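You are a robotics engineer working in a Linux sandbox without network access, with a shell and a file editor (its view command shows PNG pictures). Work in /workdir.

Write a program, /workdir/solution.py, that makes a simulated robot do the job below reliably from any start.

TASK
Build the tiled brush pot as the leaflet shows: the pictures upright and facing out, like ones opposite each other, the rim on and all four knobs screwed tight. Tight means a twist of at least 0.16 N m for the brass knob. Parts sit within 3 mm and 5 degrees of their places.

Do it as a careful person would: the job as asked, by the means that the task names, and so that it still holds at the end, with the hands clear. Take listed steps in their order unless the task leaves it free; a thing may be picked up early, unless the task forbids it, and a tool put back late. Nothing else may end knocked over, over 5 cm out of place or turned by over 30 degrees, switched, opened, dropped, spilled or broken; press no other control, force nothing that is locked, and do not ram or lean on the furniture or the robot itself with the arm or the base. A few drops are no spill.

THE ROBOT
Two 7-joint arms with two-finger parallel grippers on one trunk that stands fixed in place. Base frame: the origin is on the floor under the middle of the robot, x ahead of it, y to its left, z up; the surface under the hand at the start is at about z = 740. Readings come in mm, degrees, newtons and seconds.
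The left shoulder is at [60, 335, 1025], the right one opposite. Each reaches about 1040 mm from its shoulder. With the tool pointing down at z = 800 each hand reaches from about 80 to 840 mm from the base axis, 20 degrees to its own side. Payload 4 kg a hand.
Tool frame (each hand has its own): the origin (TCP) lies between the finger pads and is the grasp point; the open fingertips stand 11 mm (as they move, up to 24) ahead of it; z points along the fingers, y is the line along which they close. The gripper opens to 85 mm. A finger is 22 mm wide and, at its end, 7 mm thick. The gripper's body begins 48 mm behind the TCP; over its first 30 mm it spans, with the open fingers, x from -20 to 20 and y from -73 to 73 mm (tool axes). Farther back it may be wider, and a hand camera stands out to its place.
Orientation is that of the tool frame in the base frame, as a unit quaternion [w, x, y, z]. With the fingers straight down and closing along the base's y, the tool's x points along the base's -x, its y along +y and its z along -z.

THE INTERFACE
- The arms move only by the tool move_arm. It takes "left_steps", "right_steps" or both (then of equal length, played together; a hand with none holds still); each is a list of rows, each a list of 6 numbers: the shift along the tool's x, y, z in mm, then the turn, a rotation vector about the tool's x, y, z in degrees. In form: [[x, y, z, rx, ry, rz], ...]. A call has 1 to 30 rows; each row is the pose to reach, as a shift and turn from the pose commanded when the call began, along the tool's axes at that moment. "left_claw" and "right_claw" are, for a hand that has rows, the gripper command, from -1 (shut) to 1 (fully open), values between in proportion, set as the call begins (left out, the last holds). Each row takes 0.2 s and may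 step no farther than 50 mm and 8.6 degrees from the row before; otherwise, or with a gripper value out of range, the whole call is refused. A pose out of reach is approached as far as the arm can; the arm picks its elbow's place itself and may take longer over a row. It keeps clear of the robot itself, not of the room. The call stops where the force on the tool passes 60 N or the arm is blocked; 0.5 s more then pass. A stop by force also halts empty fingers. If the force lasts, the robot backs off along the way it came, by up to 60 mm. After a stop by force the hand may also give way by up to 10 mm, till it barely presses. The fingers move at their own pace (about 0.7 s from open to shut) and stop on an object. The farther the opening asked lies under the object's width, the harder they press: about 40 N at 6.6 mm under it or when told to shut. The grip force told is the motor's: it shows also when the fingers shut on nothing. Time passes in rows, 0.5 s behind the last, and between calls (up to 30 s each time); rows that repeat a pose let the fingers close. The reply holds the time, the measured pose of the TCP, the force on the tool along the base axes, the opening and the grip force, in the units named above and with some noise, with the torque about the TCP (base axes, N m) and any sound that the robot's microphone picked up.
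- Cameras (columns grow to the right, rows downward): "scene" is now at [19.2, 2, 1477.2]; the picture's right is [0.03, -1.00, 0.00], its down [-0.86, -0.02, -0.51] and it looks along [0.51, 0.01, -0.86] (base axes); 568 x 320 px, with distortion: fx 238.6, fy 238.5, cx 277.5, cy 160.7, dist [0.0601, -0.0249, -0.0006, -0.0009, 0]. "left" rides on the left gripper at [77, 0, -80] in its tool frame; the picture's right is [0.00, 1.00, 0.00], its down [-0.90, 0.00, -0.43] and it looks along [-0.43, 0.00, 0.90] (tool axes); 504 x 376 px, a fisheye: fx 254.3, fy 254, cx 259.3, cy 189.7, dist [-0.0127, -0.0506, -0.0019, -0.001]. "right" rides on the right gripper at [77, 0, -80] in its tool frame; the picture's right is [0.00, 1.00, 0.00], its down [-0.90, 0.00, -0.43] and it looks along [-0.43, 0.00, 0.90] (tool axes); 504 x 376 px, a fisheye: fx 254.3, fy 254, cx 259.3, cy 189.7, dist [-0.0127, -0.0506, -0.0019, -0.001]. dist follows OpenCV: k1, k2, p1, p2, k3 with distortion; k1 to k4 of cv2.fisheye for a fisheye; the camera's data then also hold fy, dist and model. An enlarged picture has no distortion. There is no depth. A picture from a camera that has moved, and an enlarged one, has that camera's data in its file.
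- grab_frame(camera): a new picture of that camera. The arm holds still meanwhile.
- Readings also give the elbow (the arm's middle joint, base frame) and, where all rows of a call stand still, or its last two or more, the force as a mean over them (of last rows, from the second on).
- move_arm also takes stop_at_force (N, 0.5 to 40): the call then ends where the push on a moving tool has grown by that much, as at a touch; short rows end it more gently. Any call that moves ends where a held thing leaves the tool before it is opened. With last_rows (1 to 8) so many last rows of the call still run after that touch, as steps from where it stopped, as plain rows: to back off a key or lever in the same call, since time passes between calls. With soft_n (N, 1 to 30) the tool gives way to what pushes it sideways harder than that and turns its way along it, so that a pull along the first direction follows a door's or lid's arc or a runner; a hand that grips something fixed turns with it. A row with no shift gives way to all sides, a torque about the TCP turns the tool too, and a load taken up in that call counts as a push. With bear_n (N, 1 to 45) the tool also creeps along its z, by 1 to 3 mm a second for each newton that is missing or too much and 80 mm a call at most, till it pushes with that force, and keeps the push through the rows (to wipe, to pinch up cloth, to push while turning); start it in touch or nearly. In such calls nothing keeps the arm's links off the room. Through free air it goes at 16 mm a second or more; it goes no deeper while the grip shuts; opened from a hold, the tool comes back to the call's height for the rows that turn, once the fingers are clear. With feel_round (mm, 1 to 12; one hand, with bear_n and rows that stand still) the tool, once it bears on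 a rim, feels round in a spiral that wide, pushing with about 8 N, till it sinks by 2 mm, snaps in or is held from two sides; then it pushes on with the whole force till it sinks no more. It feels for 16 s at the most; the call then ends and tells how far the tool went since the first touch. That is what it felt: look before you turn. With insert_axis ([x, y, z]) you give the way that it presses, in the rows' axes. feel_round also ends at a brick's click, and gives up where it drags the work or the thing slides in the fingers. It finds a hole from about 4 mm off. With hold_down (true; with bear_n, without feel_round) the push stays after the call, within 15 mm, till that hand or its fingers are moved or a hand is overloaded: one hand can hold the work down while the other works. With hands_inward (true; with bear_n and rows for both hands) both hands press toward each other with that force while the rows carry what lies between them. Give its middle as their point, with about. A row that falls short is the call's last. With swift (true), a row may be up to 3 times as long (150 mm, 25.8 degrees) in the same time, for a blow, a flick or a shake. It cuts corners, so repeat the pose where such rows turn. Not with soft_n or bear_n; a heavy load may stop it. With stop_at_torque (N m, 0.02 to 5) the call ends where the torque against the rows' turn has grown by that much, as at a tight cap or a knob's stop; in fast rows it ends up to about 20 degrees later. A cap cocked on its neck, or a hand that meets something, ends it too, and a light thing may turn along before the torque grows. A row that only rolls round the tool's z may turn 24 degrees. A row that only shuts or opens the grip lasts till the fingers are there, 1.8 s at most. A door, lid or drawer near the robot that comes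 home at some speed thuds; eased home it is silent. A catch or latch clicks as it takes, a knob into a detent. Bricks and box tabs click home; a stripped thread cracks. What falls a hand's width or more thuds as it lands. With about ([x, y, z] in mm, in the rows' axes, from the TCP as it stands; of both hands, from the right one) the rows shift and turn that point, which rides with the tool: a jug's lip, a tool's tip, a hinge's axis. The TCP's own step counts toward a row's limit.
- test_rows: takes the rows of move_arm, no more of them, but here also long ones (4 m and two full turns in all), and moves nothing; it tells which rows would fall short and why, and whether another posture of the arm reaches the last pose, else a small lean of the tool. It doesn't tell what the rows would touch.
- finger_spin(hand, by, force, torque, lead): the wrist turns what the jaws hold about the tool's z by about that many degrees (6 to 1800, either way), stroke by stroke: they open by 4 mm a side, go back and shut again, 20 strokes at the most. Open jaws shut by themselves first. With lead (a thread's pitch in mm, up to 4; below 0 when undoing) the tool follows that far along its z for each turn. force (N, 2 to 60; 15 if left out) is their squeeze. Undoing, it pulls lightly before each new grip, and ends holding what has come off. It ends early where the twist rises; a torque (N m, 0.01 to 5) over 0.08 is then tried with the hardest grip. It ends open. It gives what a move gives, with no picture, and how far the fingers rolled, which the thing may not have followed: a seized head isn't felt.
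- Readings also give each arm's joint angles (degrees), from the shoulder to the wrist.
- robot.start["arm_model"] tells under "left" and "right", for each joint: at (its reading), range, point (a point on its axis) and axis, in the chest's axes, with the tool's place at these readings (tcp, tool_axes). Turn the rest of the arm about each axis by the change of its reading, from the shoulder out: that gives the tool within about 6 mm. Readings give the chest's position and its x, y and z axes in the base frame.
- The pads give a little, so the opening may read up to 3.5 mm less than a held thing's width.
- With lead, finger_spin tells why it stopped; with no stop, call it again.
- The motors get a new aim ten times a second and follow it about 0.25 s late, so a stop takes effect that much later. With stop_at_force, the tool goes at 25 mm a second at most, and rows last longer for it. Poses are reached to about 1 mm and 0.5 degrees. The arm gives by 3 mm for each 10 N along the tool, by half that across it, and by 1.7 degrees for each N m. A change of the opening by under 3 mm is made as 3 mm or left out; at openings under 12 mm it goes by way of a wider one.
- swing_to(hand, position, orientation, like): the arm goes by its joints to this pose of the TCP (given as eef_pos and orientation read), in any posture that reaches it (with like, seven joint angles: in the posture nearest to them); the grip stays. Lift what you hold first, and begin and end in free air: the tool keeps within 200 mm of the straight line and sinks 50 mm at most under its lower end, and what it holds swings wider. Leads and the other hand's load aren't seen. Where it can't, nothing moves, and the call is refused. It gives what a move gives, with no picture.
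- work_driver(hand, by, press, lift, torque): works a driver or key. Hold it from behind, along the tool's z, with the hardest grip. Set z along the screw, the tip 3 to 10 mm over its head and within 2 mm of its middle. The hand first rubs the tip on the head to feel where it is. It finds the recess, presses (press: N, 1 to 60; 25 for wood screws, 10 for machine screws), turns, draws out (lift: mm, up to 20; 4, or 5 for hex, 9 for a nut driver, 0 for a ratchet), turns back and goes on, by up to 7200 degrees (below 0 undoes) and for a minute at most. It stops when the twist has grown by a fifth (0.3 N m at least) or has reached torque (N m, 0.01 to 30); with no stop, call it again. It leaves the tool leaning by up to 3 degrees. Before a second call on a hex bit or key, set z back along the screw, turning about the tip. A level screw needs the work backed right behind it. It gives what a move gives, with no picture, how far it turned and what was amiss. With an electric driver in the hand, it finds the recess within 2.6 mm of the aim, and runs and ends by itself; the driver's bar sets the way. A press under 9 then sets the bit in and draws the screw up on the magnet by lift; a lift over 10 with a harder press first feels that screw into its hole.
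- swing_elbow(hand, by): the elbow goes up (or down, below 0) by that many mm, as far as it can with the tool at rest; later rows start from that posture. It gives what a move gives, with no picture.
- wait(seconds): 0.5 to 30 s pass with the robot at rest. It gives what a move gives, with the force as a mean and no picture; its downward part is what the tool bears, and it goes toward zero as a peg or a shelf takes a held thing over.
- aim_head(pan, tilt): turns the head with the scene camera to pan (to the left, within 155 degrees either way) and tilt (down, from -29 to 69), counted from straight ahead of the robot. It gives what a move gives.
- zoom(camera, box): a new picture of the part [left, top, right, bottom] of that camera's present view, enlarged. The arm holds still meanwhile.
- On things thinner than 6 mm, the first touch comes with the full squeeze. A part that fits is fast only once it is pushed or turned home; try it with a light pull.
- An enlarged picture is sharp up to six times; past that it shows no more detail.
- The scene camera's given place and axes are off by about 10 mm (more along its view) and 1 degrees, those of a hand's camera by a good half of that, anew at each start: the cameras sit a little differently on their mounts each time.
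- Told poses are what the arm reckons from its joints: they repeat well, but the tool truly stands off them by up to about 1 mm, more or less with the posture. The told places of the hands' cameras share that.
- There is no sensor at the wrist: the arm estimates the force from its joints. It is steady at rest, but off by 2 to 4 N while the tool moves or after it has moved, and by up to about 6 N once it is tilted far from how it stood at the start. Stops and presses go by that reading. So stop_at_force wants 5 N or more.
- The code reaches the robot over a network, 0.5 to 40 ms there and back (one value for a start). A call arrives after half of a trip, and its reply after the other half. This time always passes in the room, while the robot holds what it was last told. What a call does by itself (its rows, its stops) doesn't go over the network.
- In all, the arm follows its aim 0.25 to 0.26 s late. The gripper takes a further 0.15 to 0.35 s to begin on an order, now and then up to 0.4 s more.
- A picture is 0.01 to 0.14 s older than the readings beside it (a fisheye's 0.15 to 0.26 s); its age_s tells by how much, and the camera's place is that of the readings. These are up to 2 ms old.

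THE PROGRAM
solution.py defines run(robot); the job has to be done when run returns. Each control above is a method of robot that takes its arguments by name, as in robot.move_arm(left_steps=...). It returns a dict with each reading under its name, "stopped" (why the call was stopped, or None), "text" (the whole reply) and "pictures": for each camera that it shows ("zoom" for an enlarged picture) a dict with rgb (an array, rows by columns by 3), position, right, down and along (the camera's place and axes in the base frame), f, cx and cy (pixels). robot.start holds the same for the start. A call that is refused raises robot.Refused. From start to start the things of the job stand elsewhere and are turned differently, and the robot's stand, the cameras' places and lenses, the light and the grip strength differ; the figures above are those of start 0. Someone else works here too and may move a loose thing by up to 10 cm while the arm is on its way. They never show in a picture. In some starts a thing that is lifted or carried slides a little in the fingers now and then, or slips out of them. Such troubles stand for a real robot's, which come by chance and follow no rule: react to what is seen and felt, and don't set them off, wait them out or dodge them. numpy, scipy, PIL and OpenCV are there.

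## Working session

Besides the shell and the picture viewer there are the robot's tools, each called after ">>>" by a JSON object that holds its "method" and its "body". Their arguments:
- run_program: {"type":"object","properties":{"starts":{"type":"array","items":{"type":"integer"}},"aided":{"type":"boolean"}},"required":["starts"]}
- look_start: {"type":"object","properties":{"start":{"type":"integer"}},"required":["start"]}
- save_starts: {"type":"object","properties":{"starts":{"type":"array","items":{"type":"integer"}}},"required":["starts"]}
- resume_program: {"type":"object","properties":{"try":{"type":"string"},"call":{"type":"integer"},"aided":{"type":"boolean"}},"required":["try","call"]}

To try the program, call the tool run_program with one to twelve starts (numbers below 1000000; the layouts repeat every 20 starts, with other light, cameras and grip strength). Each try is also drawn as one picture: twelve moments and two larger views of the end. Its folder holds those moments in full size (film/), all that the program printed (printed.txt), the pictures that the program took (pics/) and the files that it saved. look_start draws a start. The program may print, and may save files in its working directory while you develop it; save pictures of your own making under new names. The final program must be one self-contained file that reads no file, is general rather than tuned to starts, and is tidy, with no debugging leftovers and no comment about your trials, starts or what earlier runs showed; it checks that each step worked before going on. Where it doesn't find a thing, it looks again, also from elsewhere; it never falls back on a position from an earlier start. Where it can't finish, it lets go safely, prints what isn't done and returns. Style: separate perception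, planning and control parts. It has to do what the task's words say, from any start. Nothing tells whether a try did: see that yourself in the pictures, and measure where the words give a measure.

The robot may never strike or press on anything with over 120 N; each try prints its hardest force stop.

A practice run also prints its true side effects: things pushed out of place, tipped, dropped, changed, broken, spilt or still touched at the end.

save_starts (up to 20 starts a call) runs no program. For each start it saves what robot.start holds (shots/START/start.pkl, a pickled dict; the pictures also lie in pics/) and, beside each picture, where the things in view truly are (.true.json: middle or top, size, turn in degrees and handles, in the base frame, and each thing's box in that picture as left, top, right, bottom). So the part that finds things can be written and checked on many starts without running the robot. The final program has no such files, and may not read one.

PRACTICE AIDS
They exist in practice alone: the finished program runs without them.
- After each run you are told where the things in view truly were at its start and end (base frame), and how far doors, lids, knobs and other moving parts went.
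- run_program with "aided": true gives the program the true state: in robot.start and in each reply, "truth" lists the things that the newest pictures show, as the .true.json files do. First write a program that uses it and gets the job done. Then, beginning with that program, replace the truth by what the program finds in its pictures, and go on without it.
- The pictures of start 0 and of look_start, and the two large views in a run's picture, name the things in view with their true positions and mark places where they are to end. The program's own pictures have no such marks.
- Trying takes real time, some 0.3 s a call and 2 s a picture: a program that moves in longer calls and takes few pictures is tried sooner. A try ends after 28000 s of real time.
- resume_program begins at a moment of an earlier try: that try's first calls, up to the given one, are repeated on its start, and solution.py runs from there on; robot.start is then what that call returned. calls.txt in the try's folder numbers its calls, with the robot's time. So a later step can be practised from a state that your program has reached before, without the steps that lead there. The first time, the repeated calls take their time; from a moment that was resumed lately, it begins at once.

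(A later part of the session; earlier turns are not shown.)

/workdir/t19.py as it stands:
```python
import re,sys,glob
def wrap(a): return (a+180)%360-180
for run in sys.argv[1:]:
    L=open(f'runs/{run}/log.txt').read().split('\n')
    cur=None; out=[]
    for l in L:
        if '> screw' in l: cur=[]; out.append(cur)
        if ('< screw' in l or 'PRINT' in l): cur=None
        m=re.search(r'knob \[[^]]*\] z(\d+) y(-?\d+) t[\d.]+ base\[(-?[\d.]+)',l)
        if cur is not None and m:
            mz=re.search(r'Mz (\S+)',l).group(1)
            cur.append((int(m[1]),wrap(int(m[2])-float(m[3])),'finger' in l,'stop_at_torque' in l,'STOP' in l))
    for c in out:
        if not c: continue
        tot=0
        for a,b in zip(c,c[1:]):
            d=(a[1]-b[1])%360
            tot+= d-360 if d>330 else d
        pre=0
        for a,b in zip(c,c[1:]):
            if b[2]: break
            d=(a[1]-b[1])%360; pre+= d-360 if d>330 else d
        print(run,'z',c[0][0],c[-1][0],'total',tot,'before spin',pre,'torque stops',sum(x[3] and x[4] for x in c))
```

>>> {"method": "run_program", "body": {"starts": [0], "aided": true}}

```text
start 0: the program ran to its end; ended at 1656 s after 671 calls; force stops 0; side effects: none; picture: runs/023_start0/film.png
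truly, at the start (base frame, mm): pot base middle [454.0, 30.0, 809.0], turned 167.0 degrees; grooved post middle [389.0, 162.0, 804.0], turned -84.0 degrees; tall fish tile middle [431.0, -215.0, 802.0], turned -90.0 degrees; grooved post middle [451.0, 168.0, 804.0], turned 6.0 degrees; tall flower tile middle [493.0, -215.0, 802.0], turned -90.0 degrees; grooved post middle [512.0, 175.0, 804.0], turned -84.0 degrees; tall fish tile middle [555.0, -215.0, 802.0], turned -90.0 degrees; grooved post middle [574.0, 181.0, 804.0], turned -174.0 degrees; tall flower tile middle [617.0, -215.0, 802.0], turned -90.0 degrees; square rim middle [511.0, 336.0, 746.0], turned -172.0 degrees; brass knob middle [580.0, 49.0, 749.0], turned -54.0 degrees; brass knob middle [334.0, -307.0, 749.0], turned -30.0 degrees; brass knob middle [493.0, -431.0, 749.0], turned -72.0 degrees; brass knob middle [482.0, -301.0, 749.0], turned 106.0 degrees; tile rack middle [524.0, -215.0, 759.0], turned -90.0 degrees; peg stand middle [482.0, 172.0, 757.0], turned -84.0 degrees
truly, at the end (base frame, mm): pot base middle [450.0, 19.0, 809.0], turned 159.0 degrees; grooved post middle [392.0, -6.0, 804.0], turned -22.0 degrees; tall fish tile middle [467.0, 61.0, 807.0], turned 158.0 degrees; grooved post middle [425.0, 78.0, 804.0], turned -111.0 degrees; tall flower tile middle [409.0, 37.0, 807.0], turned -112.0 degrees; grooved post middle [509.0, 45.0, 804.0], turned 158.0 degrees; tall fish tile middle [433.0, -22.0, 807.0], turned -22.0 degrees; grooved post middle [475.0, -39.0, 804.0], turned 69.0 degrees; tall flower tile middle [491.0, 3.0, 807.0], turned 68.0 degrees; square rim middle [450.0, 19.0, 863.0], turned 159.0 degrees; brass knob middle [508.0, 45.0, 878.0], turned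 -52.0 degrees; brass knob middle [476.0, -39.0, 878.0], turned 17.0 degrees; brass knob middle [392.0, -6.0, 878.0], turned -48.0 degrees; brass knob middle [425.0, 78.0, 878.0], turned 130.0 degrees; unfired yellow dish middle [384.0, 590.0, 750.0], turned -83.0 degrees; unfired yellow dish middle [471.0, 590.0, 750.0], turned -95.0 degrees
end t 1656.3 calls 671 pictures 111 cpu 38
```

```bash
cd /workdir && python t19.py 023_start0; cat runs/023_start0/printed.txt | head; awk '/> screw/{n++} n>=1 && n<=4' runs/023_start0/log.txt | cut -c1-235 | grep -v "strokes" | head -120
```

```text
023_start0 z 875 870 total 1628.0 before spin 1628.0 torque stops 2
023_start0 z 870 869 total 550.0 before spin 0.0 torque stops 0
023_start0 z 869 869 total 0.0 before spin 0.0 torque stops 0
023_start0 z 875 870 total 1598.0 before spin 1598.0 torque stops 0
023_start0 z 870 869 total 570.0 before spin 0.0 torque stops 0
023_start0 z 869 869 total 0.0 before spin 0.0 torque stops 0
023_start0 z 875 870 total 1620.0 before spin 1620.0 torque stops 1
023_start0 z 870 869 total 547.0 before spin 0.0 torque stops 0
023_start0 z 869 869 total 4.0 before spin 4.0 torque stops 0
023_start0 z 875 870 total 1622.0 before spin 1622.0 torque stops 1
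023_start0 z 870 869 total 558.0 before spin 0.0 torque stops 0
023_start0 z 869 869 total 0.0 before spin 0.0 torque stops 0
end t 1656.3 calls 671 pictures 111 cpu 38
[316|472] > screw (2, Screwing(turned=0.0, run_down=False, snug=False, tight=False))
[317|474]       move_a l 1 {'left_claw': -0.10588235294117643} [ 421.2  540.6 1084. ] F [-2.6  0.6 -0.4] w 38.1 g 0.0 j [-41  15 -15  82   4  83 136] Mz 0.15  
[318|476]       move_a r 6 {} [ 415.6   79.4 1084.3] F [ 0.4 -2.7  0.3] w 38.1 g 0.0 j [ 55  33  13  53  -7  94 -83] Mz 0.05  
[319|481]       move_a r 22 {} [ 417.9 -539.7 1085.4] F [ 0.1 -1.9 -1.3] w 38.1 g 0.0 j [-39  14 -11  82   3  83 137] Mz 0.17  
[320|487]       move_a l 27 {} [ 415.    80.9 1083.7] F [ 0.6 -0.9  0.6] w 38.1 g 0.0 j [  25   17  -13   79    4   83 -119] Mz -0.01  
[321|489]       move_a l 9 {} [414.9  81.3 956.1] F [-0.9  0.6 -0.8] w 38.1 g 0.0 j [  24   22  -14   96    6   61 -121] Mz 0.13  
[322|489]   fit#234 match_near_first/follow_pot basex11 v75x1 s0.36 n757 d[ 0.6 -0.5  0.4] r[0.  0.  0.1] vs truth [ 0.7 -0.3  0.8] yaw -90.1
[322|489]   fit#235 match_near_first/follow_pot basex11 v75x1 s0.37 n757 d[ 0.6 -0.5  0.4] r[0.  0.  0.1] vs truth [ 0.7 -0.3  0.8] yaw -90.1
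[322|489]   fit#236 follow_pot basex1 v75x1 s0.46 n179 d[-0.4  0.4  0. ] r[-0.  0.  0.] vs truth [0.3 0.1 0.8] yaw -90.1
[323|489]   fit#237 match_near_first/locate knobx1 v76x1 s0.53 n115 d[-0.  -0.1 -0.4] r[0.1 0.1 2.4] vs truth [0.3 0.8 0.2] yaw -105.7
[323|489]   fit#238 reach_knob/screw knobx1 v76x1 s0.52 n118 d[0. 0. 0.] r[ 0.  -0.1  0.4] vs truth [0.3 0.8 0.2] yaw -105.4
[323|489]   fit#239 reach_knob/screw knobx1 v76x1 s0.46 n122 d[-0.1 -0.2 -0.4] r[ 1.2 -0.3  6.5] vs truth [ 0.2  0.6 -0.2] yaw -109.3
[323|489]   fit#240 reach_knob/screw knobx1 v76x1 s0.48 n123 d[-0.  -0.1 -0.3] r[ 1.2 -0.6 -4.6] vs truth [ 0.3  0.7 -0.2] yaw -100.4
[324|491]       move_a l 3 {} [415.4  79.4 917.3] F [-0.4  0.6  0.3] w 38.1 g 0.0 j [  25   25  -13   99    6   55 -125] Mz 0.15  | knob [ -0.4   0.6 -33.3] z875 y159 t0 base[171.0]
[325|492]       move_a l 3 {} [415.2  80.9 901.8] F [-2.5  1.8  0.1] w 38.1 g 0.0 j [  25   26  -12  101    7   52 -125] Mz 0.25  | knob [ -0.2  -0.9 -17.8] z875 y159 t0 base[171.0]
[325|492]    homed [-0.1  0.  -0.1] ang [-0.3 -0.2 -0.3]
[326|493]       move_a l 1 {'left_claw': -1.0} [414.8  81.4 902. ] F [-2.2  1.9  0.2] w 21.1 g 40.0 j [  25   26  -12  101    7   52 -125] Mz 0.19  | knob [  0.2  -0.4 -18. ] z875 y158 t0 base[171.0]
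[327|499]       move_a l 24 {'stop_at_torque': 0.3} [416.4  83.  901.3] F [-2.4  3.1 -0.5] w 20.7 g 40.0 j [ -7  53 -80  99  54  76 102] Mz 0.08  | knob [  0.6   0.  -17.3] z874 y-113 t0 base[169.0]
[328|500]       move_a l 1 {'left_claw': -0.24705882352941178} [416.5  81.1 900.8] F [-2.6  1.6 -0.7] w 31.8 g 0.0 j [ -7  53 -79  99  54  76 102] Mz 0.01  | knob [  0.5   1.9 -16.8] z874 y-113 t0 base[169.0]
[329|505]       move_a l 24 {} [414.5  80.6 901.6] F [-0.7 -0.9 -1. ] w 31.8 g 0.0 j [  26   26  -12  101    7   52 -125] Mz 0.11  | knob [  2.5   2.4 -17.6] z874 y-113 t0 base[169.0]
[330|506]       move_a l 1 {'left_claw': -1.0} [415.5  80.8 901.6] F [ 1.3 -0.1 -1.1] w 20.7 g 40.0 j [  26   26  -12  101    7   52 -125] Mz 0.0  | knob [  0.5   2.2 -17.6] z874 y-114 t0 base[170.0]
[331|510]       move_a l 24 {'stop_at_torque': 0.3} [412.3  84.  901.4] F [-0.5  0.   0.1] w 20.7 g 40.0 j [  5  33 -43 100  26  57 -27] Mz -0.03 STOP | knob [  2.7  -2.  -18.4] z874 y128 t0 base[171.0]
[331|510]    ! move_arm ['stopped in row 11 (left hand): the torque grew by the amount asked; the commanded pose is now the measured one']
[332|514]       move_a l 14 {'stop_at_torque': 0.3} [416.   80.8 901. ] F [-1.8  2.2  3.8] w 20.7 g 40.0 j [ -7  53 -80 100  55  76 101] Mz 0.14  | knob [ -3.    0.2 -18. ] z873 y-27 t0 base[171.0]
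[333|515]       move_a l 1 {'left_claw': -0.24705882352941178} [415.6  80.7 899.7] F [-1.4  1.9  2.1] w 31.4 g 0.0 j [ -7  53 -80 100  55  76 101] Mz 0.07  | knob [ -2.6   0.3 -16.7] z873 y-27 t0 base[171.0]
[334|520]       move_a l 24 {} [415.1  81.3 901.7] F [-2.1  0.1 -1.3] w 31.4 g 0.0 j [  25   26  -13  101    7   52 -125] Mz 0.01  | knob [ -2.1  -0.3 -18.7] z873 y-27 t0 base[171.0]
[335|522]       move_a l 1 {'left_claw': -1.0} [413.1  81.6 901.6] F [-5.4  1.8 -0.3] w 20.7 g 39.0 j [  25   26  -13  101    7   52 -125] Mz -0.09  | knob [ -0.1  -0.6 -18.6] z873 y-27 t0 base[171.0]
[336|524]       move_a l 24 {'stop_at_torque': 0.3} [414.2  82.1 901.1] F [-1.1  0.9 -1.3] w 20.7 g 40.0 j [ 19  28 -22 100  12  53 -89] Mz 0.14 STOP | knob [ -0.2  -0.1 -18.1] z873 y-68 t0 base[171.0]
[336|524]    ! move_arm ['stopped in row 5 (left hand): the torque grew by the amount asked; the commanded pose is now the measured one']
[337|529]       move_a l 21 {'stop_at_torque': 0.3} [415.2  82.8 900.6] F [-5.4  4.8  1.7] w 20.7 g 40.0 j [ -7  52 -79 100  53  75 102] Mz -0.2  | knob [  0.8   0.2 -18.6] z873 y62 t0 base[170.0]
[338|530]       move_a l 1 {'left_claw': -0.24705882352941178} [415.2  82.9 900.7] F [-2.   0.2 -1.2] w 31.4 g 0.0 j [ -8  52 -79 100  53  75 102] Mz -0.14  | knob [  0.8   0.1 -18.7] z873 y62 t0 base[170.0]
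[339|535]       move_a l 24 {} [415.7  79.1 898.7] F [-2.   1.3 -0.5] w 31.4 g 0.0 j [  28   26   -9  101    5   52 -124] Mz 0.06  | knob [  0.3   3.9 -16.7] z873 y62 t0 base[170.0]
[340|536]       move_a l 1 {'left_claw': -1.0} [415.2  79.2 898.8] F [-3.   1.8  0.1] w 20.7 g 40.0 j [  28   26   -9  101    5   52 -124] Mz 0.11  | knob [  0.8   3.8 -16.8] z873 y62 t0 base[170.0]
[341|542]       move_a l 24 {'stop_at_torque': 0.3} [416.1  80.5 898.2] F [-0.4 -1.3 -2.8] w 20.7 g 40.0 j [ -7  52 -78 100  53  74 102] Mz 0.21  | knob [ -4.1   0.5 -17.2] z872 y152 t0 base[171.0]
[342|544]       move_a l 1 {'left_claw': -0.24705882352941178} [415.9  80.2 899.1] F [-0.7  0.9 -1. ] w 32.6 g 0.0 j [ -7  52 -78  99  53  75 102] Mz 0.03  | knob [ -3.9   0.8 -18.1] z872 y152 t0 base[171.0]
[343|550]       move_a l 24 {} [415.4  80.4 898.4] F [-1.7  1.9 -0.2] w 32.6 g 0.0 j [  27   27  -10  101    5   52 -124] Mz 0.08  | knob [ -3.4   0.6 -17.4] z872 y152 t0 base[171.0]
[344|551]       move_a l 1 {'left_claw': -1.0} [412.8  81.  898.2] F [-4.2  1.9  0.3] w 20.7 g 40.0 j [  27   26  -10  101    5   52 -124] Mz 0.02  | knob [  0.2   0.  -17.2] z872 y151 t0 base[171.0]
[345|557]       move_a l 24 {'stop_at_torque': 0.3} [417.   82.7 898.4] F [-3.2  3.4  0.2] w 20.7 g 40.0 j [ -7  52 -78 100  54  74 102] Mz 0.0  | knob [  0.    0.3 -17.4] z872 y-119 t0 base[169.0]
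[346|559]       move_a l 1 {'left_claw': -0.24705882352941178} [417.2  83.4 897.6] F [-1.6  0.8 -0.6] w 32.6 g 0.0 j [ -8  52 -78 100  54  74 103] Mz 0.0  | knob [ -0.2   0.6 -16.6] z871 y-119 t0 base[169.0]
[347|564]       move_a l 24 {} [415.9  78.3 899.1] F [-2.8  1.2 -0.5] w 32.6 g 0.0 j [  27   27  -10  101    6   52 -124] Mz 0.06  | knob [  1.1   5.7 -18.1] z871 y-119 t0 base[169.0]
[348|566]       move_a l 1 {'left_claw': -1.0} [416.4  78.3 899.4] F [-1.5  1.1 -0.7] w 20.7 g 40.0 j [  27   27  -10  101    6   52 -124] Mz 0.07  | knob [  0.6   5.7 -18.4] z871 y-119 t0 base[169.0]
[349|572]       move_a l 24 {'stop_at_torque': 0.3} [415.7  78.2 898.6] F [ 1.8 -3.6  2.3] w 20.7 g 40.0 j [ -7  52 -78 100  54  74 102] Mz 0.09  | knob [ -4.7   0.8 -18.6] z870 y-29 t1 base[170.0]
[350|574]       move_a l 1 {'left_claw': -0.24705882352941178} [416.   77.  898.5] F [-1.7  1.5 -0.9] w 31.4 g 0.0 j [ -7  52 -78 100  54  74 102] Mz 0.07  | knob [ -5.    0.  -18.5] z870 y-30 t0 base[170.0]
[351|576]       move_a l 1 {'left_claw': -0.10588235294117643} [416.   76.9 898.6] F [-1.7  1.5 -1. ] w 38.5 g 0.0 j [ -7  52 -78 100  54  74 102] Mz 0.06  | knob [ -5.    0.1 -18.6] z870 y-30 t0 base[170.0]
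[352|577]       move_a l 4 {} [414.9  80.3 952. ] F [-2.1  1.  -0.3] w 38.5 g 0.0 j [ -8  48 -82  95  48  80 106] Mz 0.02  
[352|577] < screw 
[352|577] < do_step 
[352|577] > do_step ('twist', None, [2])
[352|577] > screw (2, Screwing(turned=1620.2890363611448, run_down=True, snug=False, tight=False))
[353|581]       move_a l 19 {} [415.3  80.8 952.4] F [-1.1  1.   0.2] w 38.5 g 0.0 j [  2  30 -49  95  24  65  -5] Mz -0.12  
[354|586]       move_a l 21 {} [415.1  81.5 952. ] F [-1.9  1.7 -0.6] w 38.5 g 0.0 j [  24   22  -14   96    6   60 -121] Mz 0.16  
[355|586]   fit#241 match_near_first/follow_pot basex11 v77x1 s0.40 n739 d[-4.4 -4.   0.3] r[-0.  -0.  -0.8] vs truth [-0.1  0.1  1. ] yaw -89.9
[355|586]   fit#242 match_near_first/follow_pot basex11 v77x1 s0.39 n739 d[-4.4 -4.   0.2] r[-0.  -0.  -0.8] vs truth [-0.1  0.1  1. ] yaw -89.9
[355|586]   fit#243 follow_pot basex1 v77x1 s0.46 n164 d[-0.3  0.1 -0.2] r[-0.   0.1  0. ] vs truth [-0.4  0.2  0.8] yaw -89.9
[356|586]   fit#244 match_near_first/locate knobx1 v78x1 s0.50 n123 d[0.  0.3 0.2] r[ 1.2  0.4 -3.5] vs truth [0.4 0.8 0.2] yaw 76.6
[356|586]   fit#245 reach_knob/screw knobx1 v78x1 s0.49 n123 d[-0.  0.  0.] r[ 0.4  0.1 -0.8] vs truth [0.3 0.9 0.2] yaw 75.8
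[356|586]   fit#246 reach_knob/screw knobx1 v78x1 s0.45 n129 d[-0.  -0.1 -0.2] r[0.7 0.  3.9] vs truth [0.3 0.8 0.1] yaw 70.5
[356|586]   fit#247 reach_knob/screw knobx1 v78x1 s0.41 n125 d[-0.2 -0.6 -1.1] r[ 0.3 -0.1 -3.4] vs truth [ 0.2  0.3 -0.8] yaw 83.3
[357|588]       move_a l 5 {} [411.2  77.9 912.2] F [-1.4  0.2  0.7] w 38.5 g 0.0 j [  28   25   -9  100    5   54 -146] Mz 0.14  | knob [ -0.2  -0.9 -32.2] z870 y-30 t0 base[170.0]
[358|589]       move_a l 3 {} [411.4  76.6 897.5] F [-1.8  1.5  0.2] w 38.5 g 0.0 j [  29   26   -8  101    5   52 -146] Mz 0.05  | knob [ -0.4   0.4 -17.5] z870 y-30 t0 base[170.0]
[359|590]       move_a l 1 {} [411.5  77.9 897.8] F [-1.2  1.1 -0.4] w 38.5 g 0.0 j [  28   26   -9  102    5   51 -146] Mz -0.13  | knob [ -0.5  -0.9 -17.8] z870 y-30 t0 base[170.0]
[359|590]    homed [0.1 0.3 0.4] ang [-0.3 -0.2  0. ]
[360|598]       finger l 0 {'by': 120, 'torque': 0.2, 'lead': 1.0} [411.4  77.4 897.4] F [-1.   0.8 -0.8] w 32.9 g 0.0 j [ 18  28 -24 101  14  53 -34] Mz -0.05  | knob [ -0.4  -0.4 -17.4] z870 y-150 t0 base[170.0]
[361|606]       finger l 0 {'by': 120, 'torque': 0.2, 'lead': 1.0} [411.1  77.6 897.3] F [-2.8  1.4 -0.2] w 32.9 g 0.0 j [  4  35 -48 100  30  57  70] Mz -0.03  | knob [ -0.1  -0.6 -18.3] z870 y90 t0 base[170.0]
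[362|614]       finger l 0 {'by': 120, 'torque': 0.2, 'lead': 1.0} [411.1  77.7 897. ] F [-1.9  1.7  0.3] w 32.9 g 0.0 j [ -6  48 -73 100  49  70 173] Mz 0.11  | knob [ -0.1  -0.7 -18. ] z869 y-30 t0 base[170.0]
[363|626]       finger l 0 {'by': 15, 'torque': 0.2, 'lead': 1.0} [411.4  77.7 897. ] F [-1.4  1.9 -1.4] w 32.9 g 0.0 j [ -2  41 -62 100  41  63 134] Mz 0.24  | knob [ -0.4   0.3 -18. ] z869 y-45 t0 base[170.0]
[364|631]       finger l 0 {'by': 15, 'torque': 0.2, 'lead': 1.0} [411.4  77.7 897. ] F [-0.6  0.5 -0.1] w 31.8 g 0.0 j [ -4  43 -65 100  43  65 147] Mz 0.15  | knob [ -0.4   0.3 -18. ] z869 y-60 t0 base[170.0]
[365|637]       finger l 0 {'by': 15, 'torque': 0.2, 'lead': 1.0} [411.3  77.6 897. ] F [-0.8  2.2  0. ] w 31.8 g 0.0 j [ -5  46 -69 100  46  67 160] Mz -0.1  | knob [ -0.3   0.4 -18. ] z869 y-75 t0 base[170.0]
[366|648]       finger l 0 {'by': 15, 'torque': 0.2, 'lead': 1.0} [411.3  77.8 897.4] F [-1.1  1.  -0.1] w 31.4 g 0.0 j [ -1  40 -59 100  38  62 126] Mz 0.28  | knob [ -0.3   0.2 -18.4] z869 y-89 t0 base[170.0]
[367|654]       finger l 0 {'by': 15, 'torque': 0.2, 'lead': 1.0} [411.3  77.7 897.4] F [-3.4  0.5 -0.5] w 31.4 g 0.0 j [ -2  42 -63 100  41  64 139] Mz 0.11  | knob [ -0.3   0.3 -18.4] z869 y-104 t0 base[170.0]
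[368|659]       finger l 0 {'by': 15, 'torque': 0.2, 'lead': 1.0} [411.3  77.7 897.5] F [-1.   1.4 -0.2] w 31.4 g 0.0 j [ -4  44 -66 100  44  66 151] Mz 0.09  | knob [ -0.3   0.3 -18.5] z869 y-119 t0 base[170.0]
[369|665]       finger l 0 {'by': 15, 'torque': 0.2, 'lead': 1.0} [411.2  77.7 897.5] F [-1.7  1.1  0. ] w 31.4 g 0.0 j [ -5  46 -70 100  47  68 164] Mz -0.04  | knob [ -0.2   0.3 -18.5] z869 y-134 t0 base[170.0]
[370|676]       finger l 0 {'by': 15, 'torque': 0.2, 'lead': 1.0} [411.2  77.8 897.5] F [-2.1  1.  -1.3] w 31.4 g 0.0 j [ -2  40 -60 100  39  62 131] Mz 0.14  | knob [ -0.2   0.2 -18.5] z869 y-149 t0 base[170.0]
[371|682]       finger l 0 {'by': 15, 'torque': 0.2, 'lead': 1.0} [411.2  77.8 897.5] F [-1.3  0.5 -1.1] w 32.6 g 0.0 j [ -3  42 -64 100  42  64 144] Mz 0.02  | knob [ -0.2   0.2 -18.5] z869 y-164 t0 base[170.0]
[372|687]       finger l 0 {'by': 15, 'torque': 0.2, 'lead': 1.0} [411.2  77.8 897.5] F [-1.7 -0.2 -1. ] w 32.6 g 0.0 j [ -4  44 -67 100  45  66 156] Mz 0.14  | knob [ -0.2   0.2 -19.5] z869 y-179 t0 base[170.0]
[373|692]       finger l 0 {'by': 15, 'torque': 0.2, 'lead': 1.0} [411.2  77.8 897.5] F [-2.7  0.8 -0.3] w 32.6 g 0.0 j [ -5  47 -71 100  47  68 169] Mz 0.01  | knob [ -0.2   0.2 -19.5] z869 y166 t0 base[170.0]
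[374|711]       finger l 0 {'by': 15, 'torque': 0.2, 'lead': 1.0} [411.5  77.9 897.7] F [-2.4 -0.5 -0.2] w 32.6 g 0.0 j [ -1  40 -59 100  39  62 131] Mz 0.0 STOP | knob [ -0.5   0.1 -19.7] z869 y146 t0 base[170.0]
[375|722]       finger l 0 {'by': 15, 'torque': 0.2, 'lead': 1.0} [411.6  78.1 897.9] F [-1.1  1.1 -1.9] w 32.9 g 0.0 j [ -1  40 -59 100  39  62 131] Mz 0.16 STOP | knob [  0.4  -0.1 -19.9] z869 y139 t0 base[169.0]
[376|723]       move_a l 1 {'left_claw': -0.10588235294117643} [411.6  78.1 897.8] F [-1.1  1.2 -1.8] w 38.1 g 0.0 j [ -1  40 -59 100  39  62 131] Mz 0.16  | knob [  0.4  -0.1 -19.8] z869 y139 t0 base[169.0]
[377|724]       move_a l 4 {} [411.6  78.2 953. ] F [-1.6  0.8 -1. ] w 38.1 g 0.0 j [ -3  36 -63  95  34  69 135] Mz -0.16  
[377|724] < screw 
[377|724] < do_step 
[377|724] > do_step ('twist', None, [2])
[377|724] > screw (2, Screwing(turned=2147.289036361145, run_down=True, snug=True, tight=False))
[378|729]       move_a l 20 {} [411.4  77.5 951.4] F [-2.4  0.9 -0.7] w 38.1 g 0.0 j [ 17  24 -26  96  11  62  14] Mz 0.17  
[379|734]       move_a l 22 {} [411.2  78.2 951.7] F [-1.8  1.   0.2] w 38.1 g 0.0 j [  40   21    6   97   -2   60 -112] Mz -0.11  
[380|734]   fit#248 match_near_first/follow_pot basex11 v79x1 s0.36 n747 d[-0.   0.1  0.1] r[ 0.  -0.  -1.2] vs truth [0.6 0.3 0.9] yaw -90.1
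[380|734]   fit#249 match_near_first/follow_pot basex11 v79x1 s0.36 n747 d[-0.   0.1  0.1] r[ 0.  -0.  -1.3] vs truth [0.6 0.3 0.9] yaw -90.2
[380|734]   fit#250 follow_pot basex1 v79x1 s0.45 n179 d[-0.2  0.5  0. ] r[-0.   0.  -0.1] vs truth [0.4 0.7 0.9] yaw -90.2
[381|734]   fit#251 match_near_first/locate knobx1 v80x1 s0.35 n122 d[-0.1 -0.9 -1.5] r[ 1.8 -0.7 -0.6] vs truth [ 0.2 -0.1 -0.7] yaw -90.7
[381|734]   fit#252 reach_knob/screw knobx1 v80x1 s0.37 n122 d[-0.  -0.2 -0.4] r[ 0.2  0.  -1.4] vs truth [ 0.1 -0.3 -1.2] yaw -92.1
[381|734]   fit#253 reach_knob/screw knobx1 v80x1 s0.48 n125 d[0.  0.3 0.6] r[-0.7 -0.4 -1.7] vs truth [ 0.2  0.2 -0.2] yaw -102.4
[381|734]   fit#254 reach_knob/screw knobx1 v80x1 s0.45 n123 d[0.  0.3 0.7] r[-0.4 -0.2  4.9] vs truth [0.2 0.3 0. ] yaw -75.8
[382|736]       move_a l 4 {} [412.6  78.4 910.2] F [-0.3  1.3  0.7] w 38.1 g 0.0 j [  42   25   10  101   -5   54 -126] Mz 0.21  | knob [ -0.6  -0.4 -32.2] z869 y139 t0 base[169.0]
[383|737]       move_a l 3 {} [412.3  79.4 896.3] F [-2.3  2.2 -0.1] w 38.1 g 0.0 j [  42   26   10  102   -5   51 -126] Mz 0.19  | knob [ -0.3  -1.4 -18.3] z869 y139 t0 base[169.0]
[384|738]       move_a l 1 {} [412.1  78.4 896. ] F [-2.9  1.3  1. ] w 38.1 g 0.0 j [  42   26   10  102   -5   52 -126] Mz 0.22  | knob [ -0.1  -0.4 -18. ] z869 y139 t0 base[169.0]
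[385|738]       move_a l 1 {} [412.2  78.5 896.2] F [-2.8  1.5  1.1] w 38.1 g 0.0 j [  42   26   10  102   -5   52 -126] Mz 0.22  | knob [ -0.2  -0.5 -18.2] z869 y139 t0 base[169.0]
[385|738]    homed [-0.1 -0.3  0.1] ang [0.2 0.2 0.1]
[386|740]       move_a l 1 {'left_claw': -1.0} [411.8  78.6 896.3] F [-3.5  0.6  0.6] w 21.8 g 40.0 j [  42   26   10  102   -6   51 -126] Mz 0.15  | knob [  0.2  -0.6 -18.3] z869 y139 t0 base[169.0]
[387|743]       move_a l 15 {'bear_n': 12.0} [411.6  77.8 895.3] F [-5.5  1.8 12.1] w 21.5 g 40.0 j [  40   26    6  102   -4   51 -114] Mz 0.32  | knob [  0.4   0.2 -17.3] z869 y139 t0 base[169.0]
[388|744]       move_a l 1 {} [411.6  77.8 895.3] F [-3.6  0.   4. ] w 21.5 g 39.0 j [  40   26    6  102   -4   51 -114] Mz 0.3  | knob [  0.4   0.2 -17.3] z869 y139 t0 base[169.0]
[389|745]       move_a l 1 {'left_claw': -0.10588235294117643} [413.   78.7 893. ] F [-0.2  1.4  0.4] w 38.5 g 0.0 j [  39   26    6  102   -4   50 -114] Mz 0.18  | knob [ -1.   -0.7 -15. ] z869 y139 t0 base[169.0]
[390|746]       move_a l 4 {} [412.1  78.3 948.7] F [-1.6  0.5 -0.7] w 38.5 g 0.0 j [  40   22    7   97   -3   60 -115] Mz 0.11  
[390|746] < screw 
[390|746] < do_step 
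[390|746] > do_step ('knob', None, [0, 1, 3])
[390|746] > pick ('right', 'knob', array([ 492.8, -430.9,  739.8]), 3, 'tilt', 0)
[391|750]       move_a l 5 {} [ 412.1   78.2 1085.2] F [-1.1  1.2 -0.8] w 38.5 g 0.0 j [  40   16    7   80   -2   83 -116] Mz 0.02  
[392|756]       move_a l 28 {} [ 419.9  539.9 1086.6] F [-1.1 -0.1 -0.1] w 38.5 g 0.0 j [-22  14  10  82  -2  83 143] Mz 0.04  
[393|762]       move_a r 25 {} [ 493.  -430.8 1085.1] F [-1.2 -2.3  0.4] w 38.1 g 0.0 j [ -5  18  11  77  -3  84 -44] Mz 0.3  
[394|765]       move_a r 14 {} [ 492.2 -430.8  820.5] F [ 0.1 -1.  -0.6] w 38.1 g 0.0 j [ -7  34   9 105  -8  40 -39] Mz 0.11  
[395|765]   fit#255 match_near_first/locate knobx1 v81x1 s0.56 n103 d[0.1 0.1 0.9] r[0.  0.  1.1] vs truth [-0.1  0.2  0.9] yaw 72.5
[395|765]   fit#256 match_near_first/locate knobx1 v81x1 s0.59 n103 d[0.1 0.1 1. ] r[0.  0.  2.8] vs truth [-0.1  0.2  1. ] yaw 74.2
[395|765]   fit#257 pick/g knobx1 v81x1 s0.59 n103 d[ 0.1 -0.2  0.4] r[0.  0.  2.2] vs truth [-0.   0.1  1.3] yaw 74.6
[395|765]   fit#258 pick/g knobx1 v81x1 s0.45 n105 d[ 0.   0.1 -0.4] r[ 0.  -0.   5.4] vs truth [-0.   0.3  0.5] yaw 67.9
[395|765]   fit#259 pick/g knobx1 v81x1 s0.51 n109 d[-0.   0.  -0.3] r[ 0.   0.  -4.2] vs truth [-0.1  0.2  0.6] yaw 78.3
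[396|766]       move_a r 1 {} [ 493.4 -430.7  806.4] F [-1.6 -3.2  0.2] w 38.1 g 0.0 j [ -7  36   7 105  -7  38 -37] Mz 0.07  | knob [ -0.4  -0.3 -57.4] z740 y-72 t0 base[169.0]
[397|768]       move_a r 9 {'stop_at_force': 8.0} [ 493.  -431.4  766.3] F [-0.7 -2.2  1. ] w 38.1 g 0.0 j [ -8  41   7 106  -8  32 -36] Mz 0.37  | knob [  0.    0.4 -17.3] z740 y-72 t0 base[169.0]
[398|769]       move_a r 1 {'right_claw': -1.0} [ 493.  -431.4  766.5] F [-0.7 -2.2  1.3] w 21.1 g 40.0 j [ -8  41   7 106  -8  32 -36] Mz 0.39  | knob [  0.    0.4 -16.5] z740 y-74 t0 base[169.0]
[399|771]       move_a r 5 {} [ 493.  -431.5  786.6] F [ 0.  -3.2  1. ] w 21.1 g 40.0 j [ -8  38   7 106  -8  35 -36] Mz 0.09  | knob [  0.    0.5 -16.6] z760 y-74 t0 base[169.0]
```

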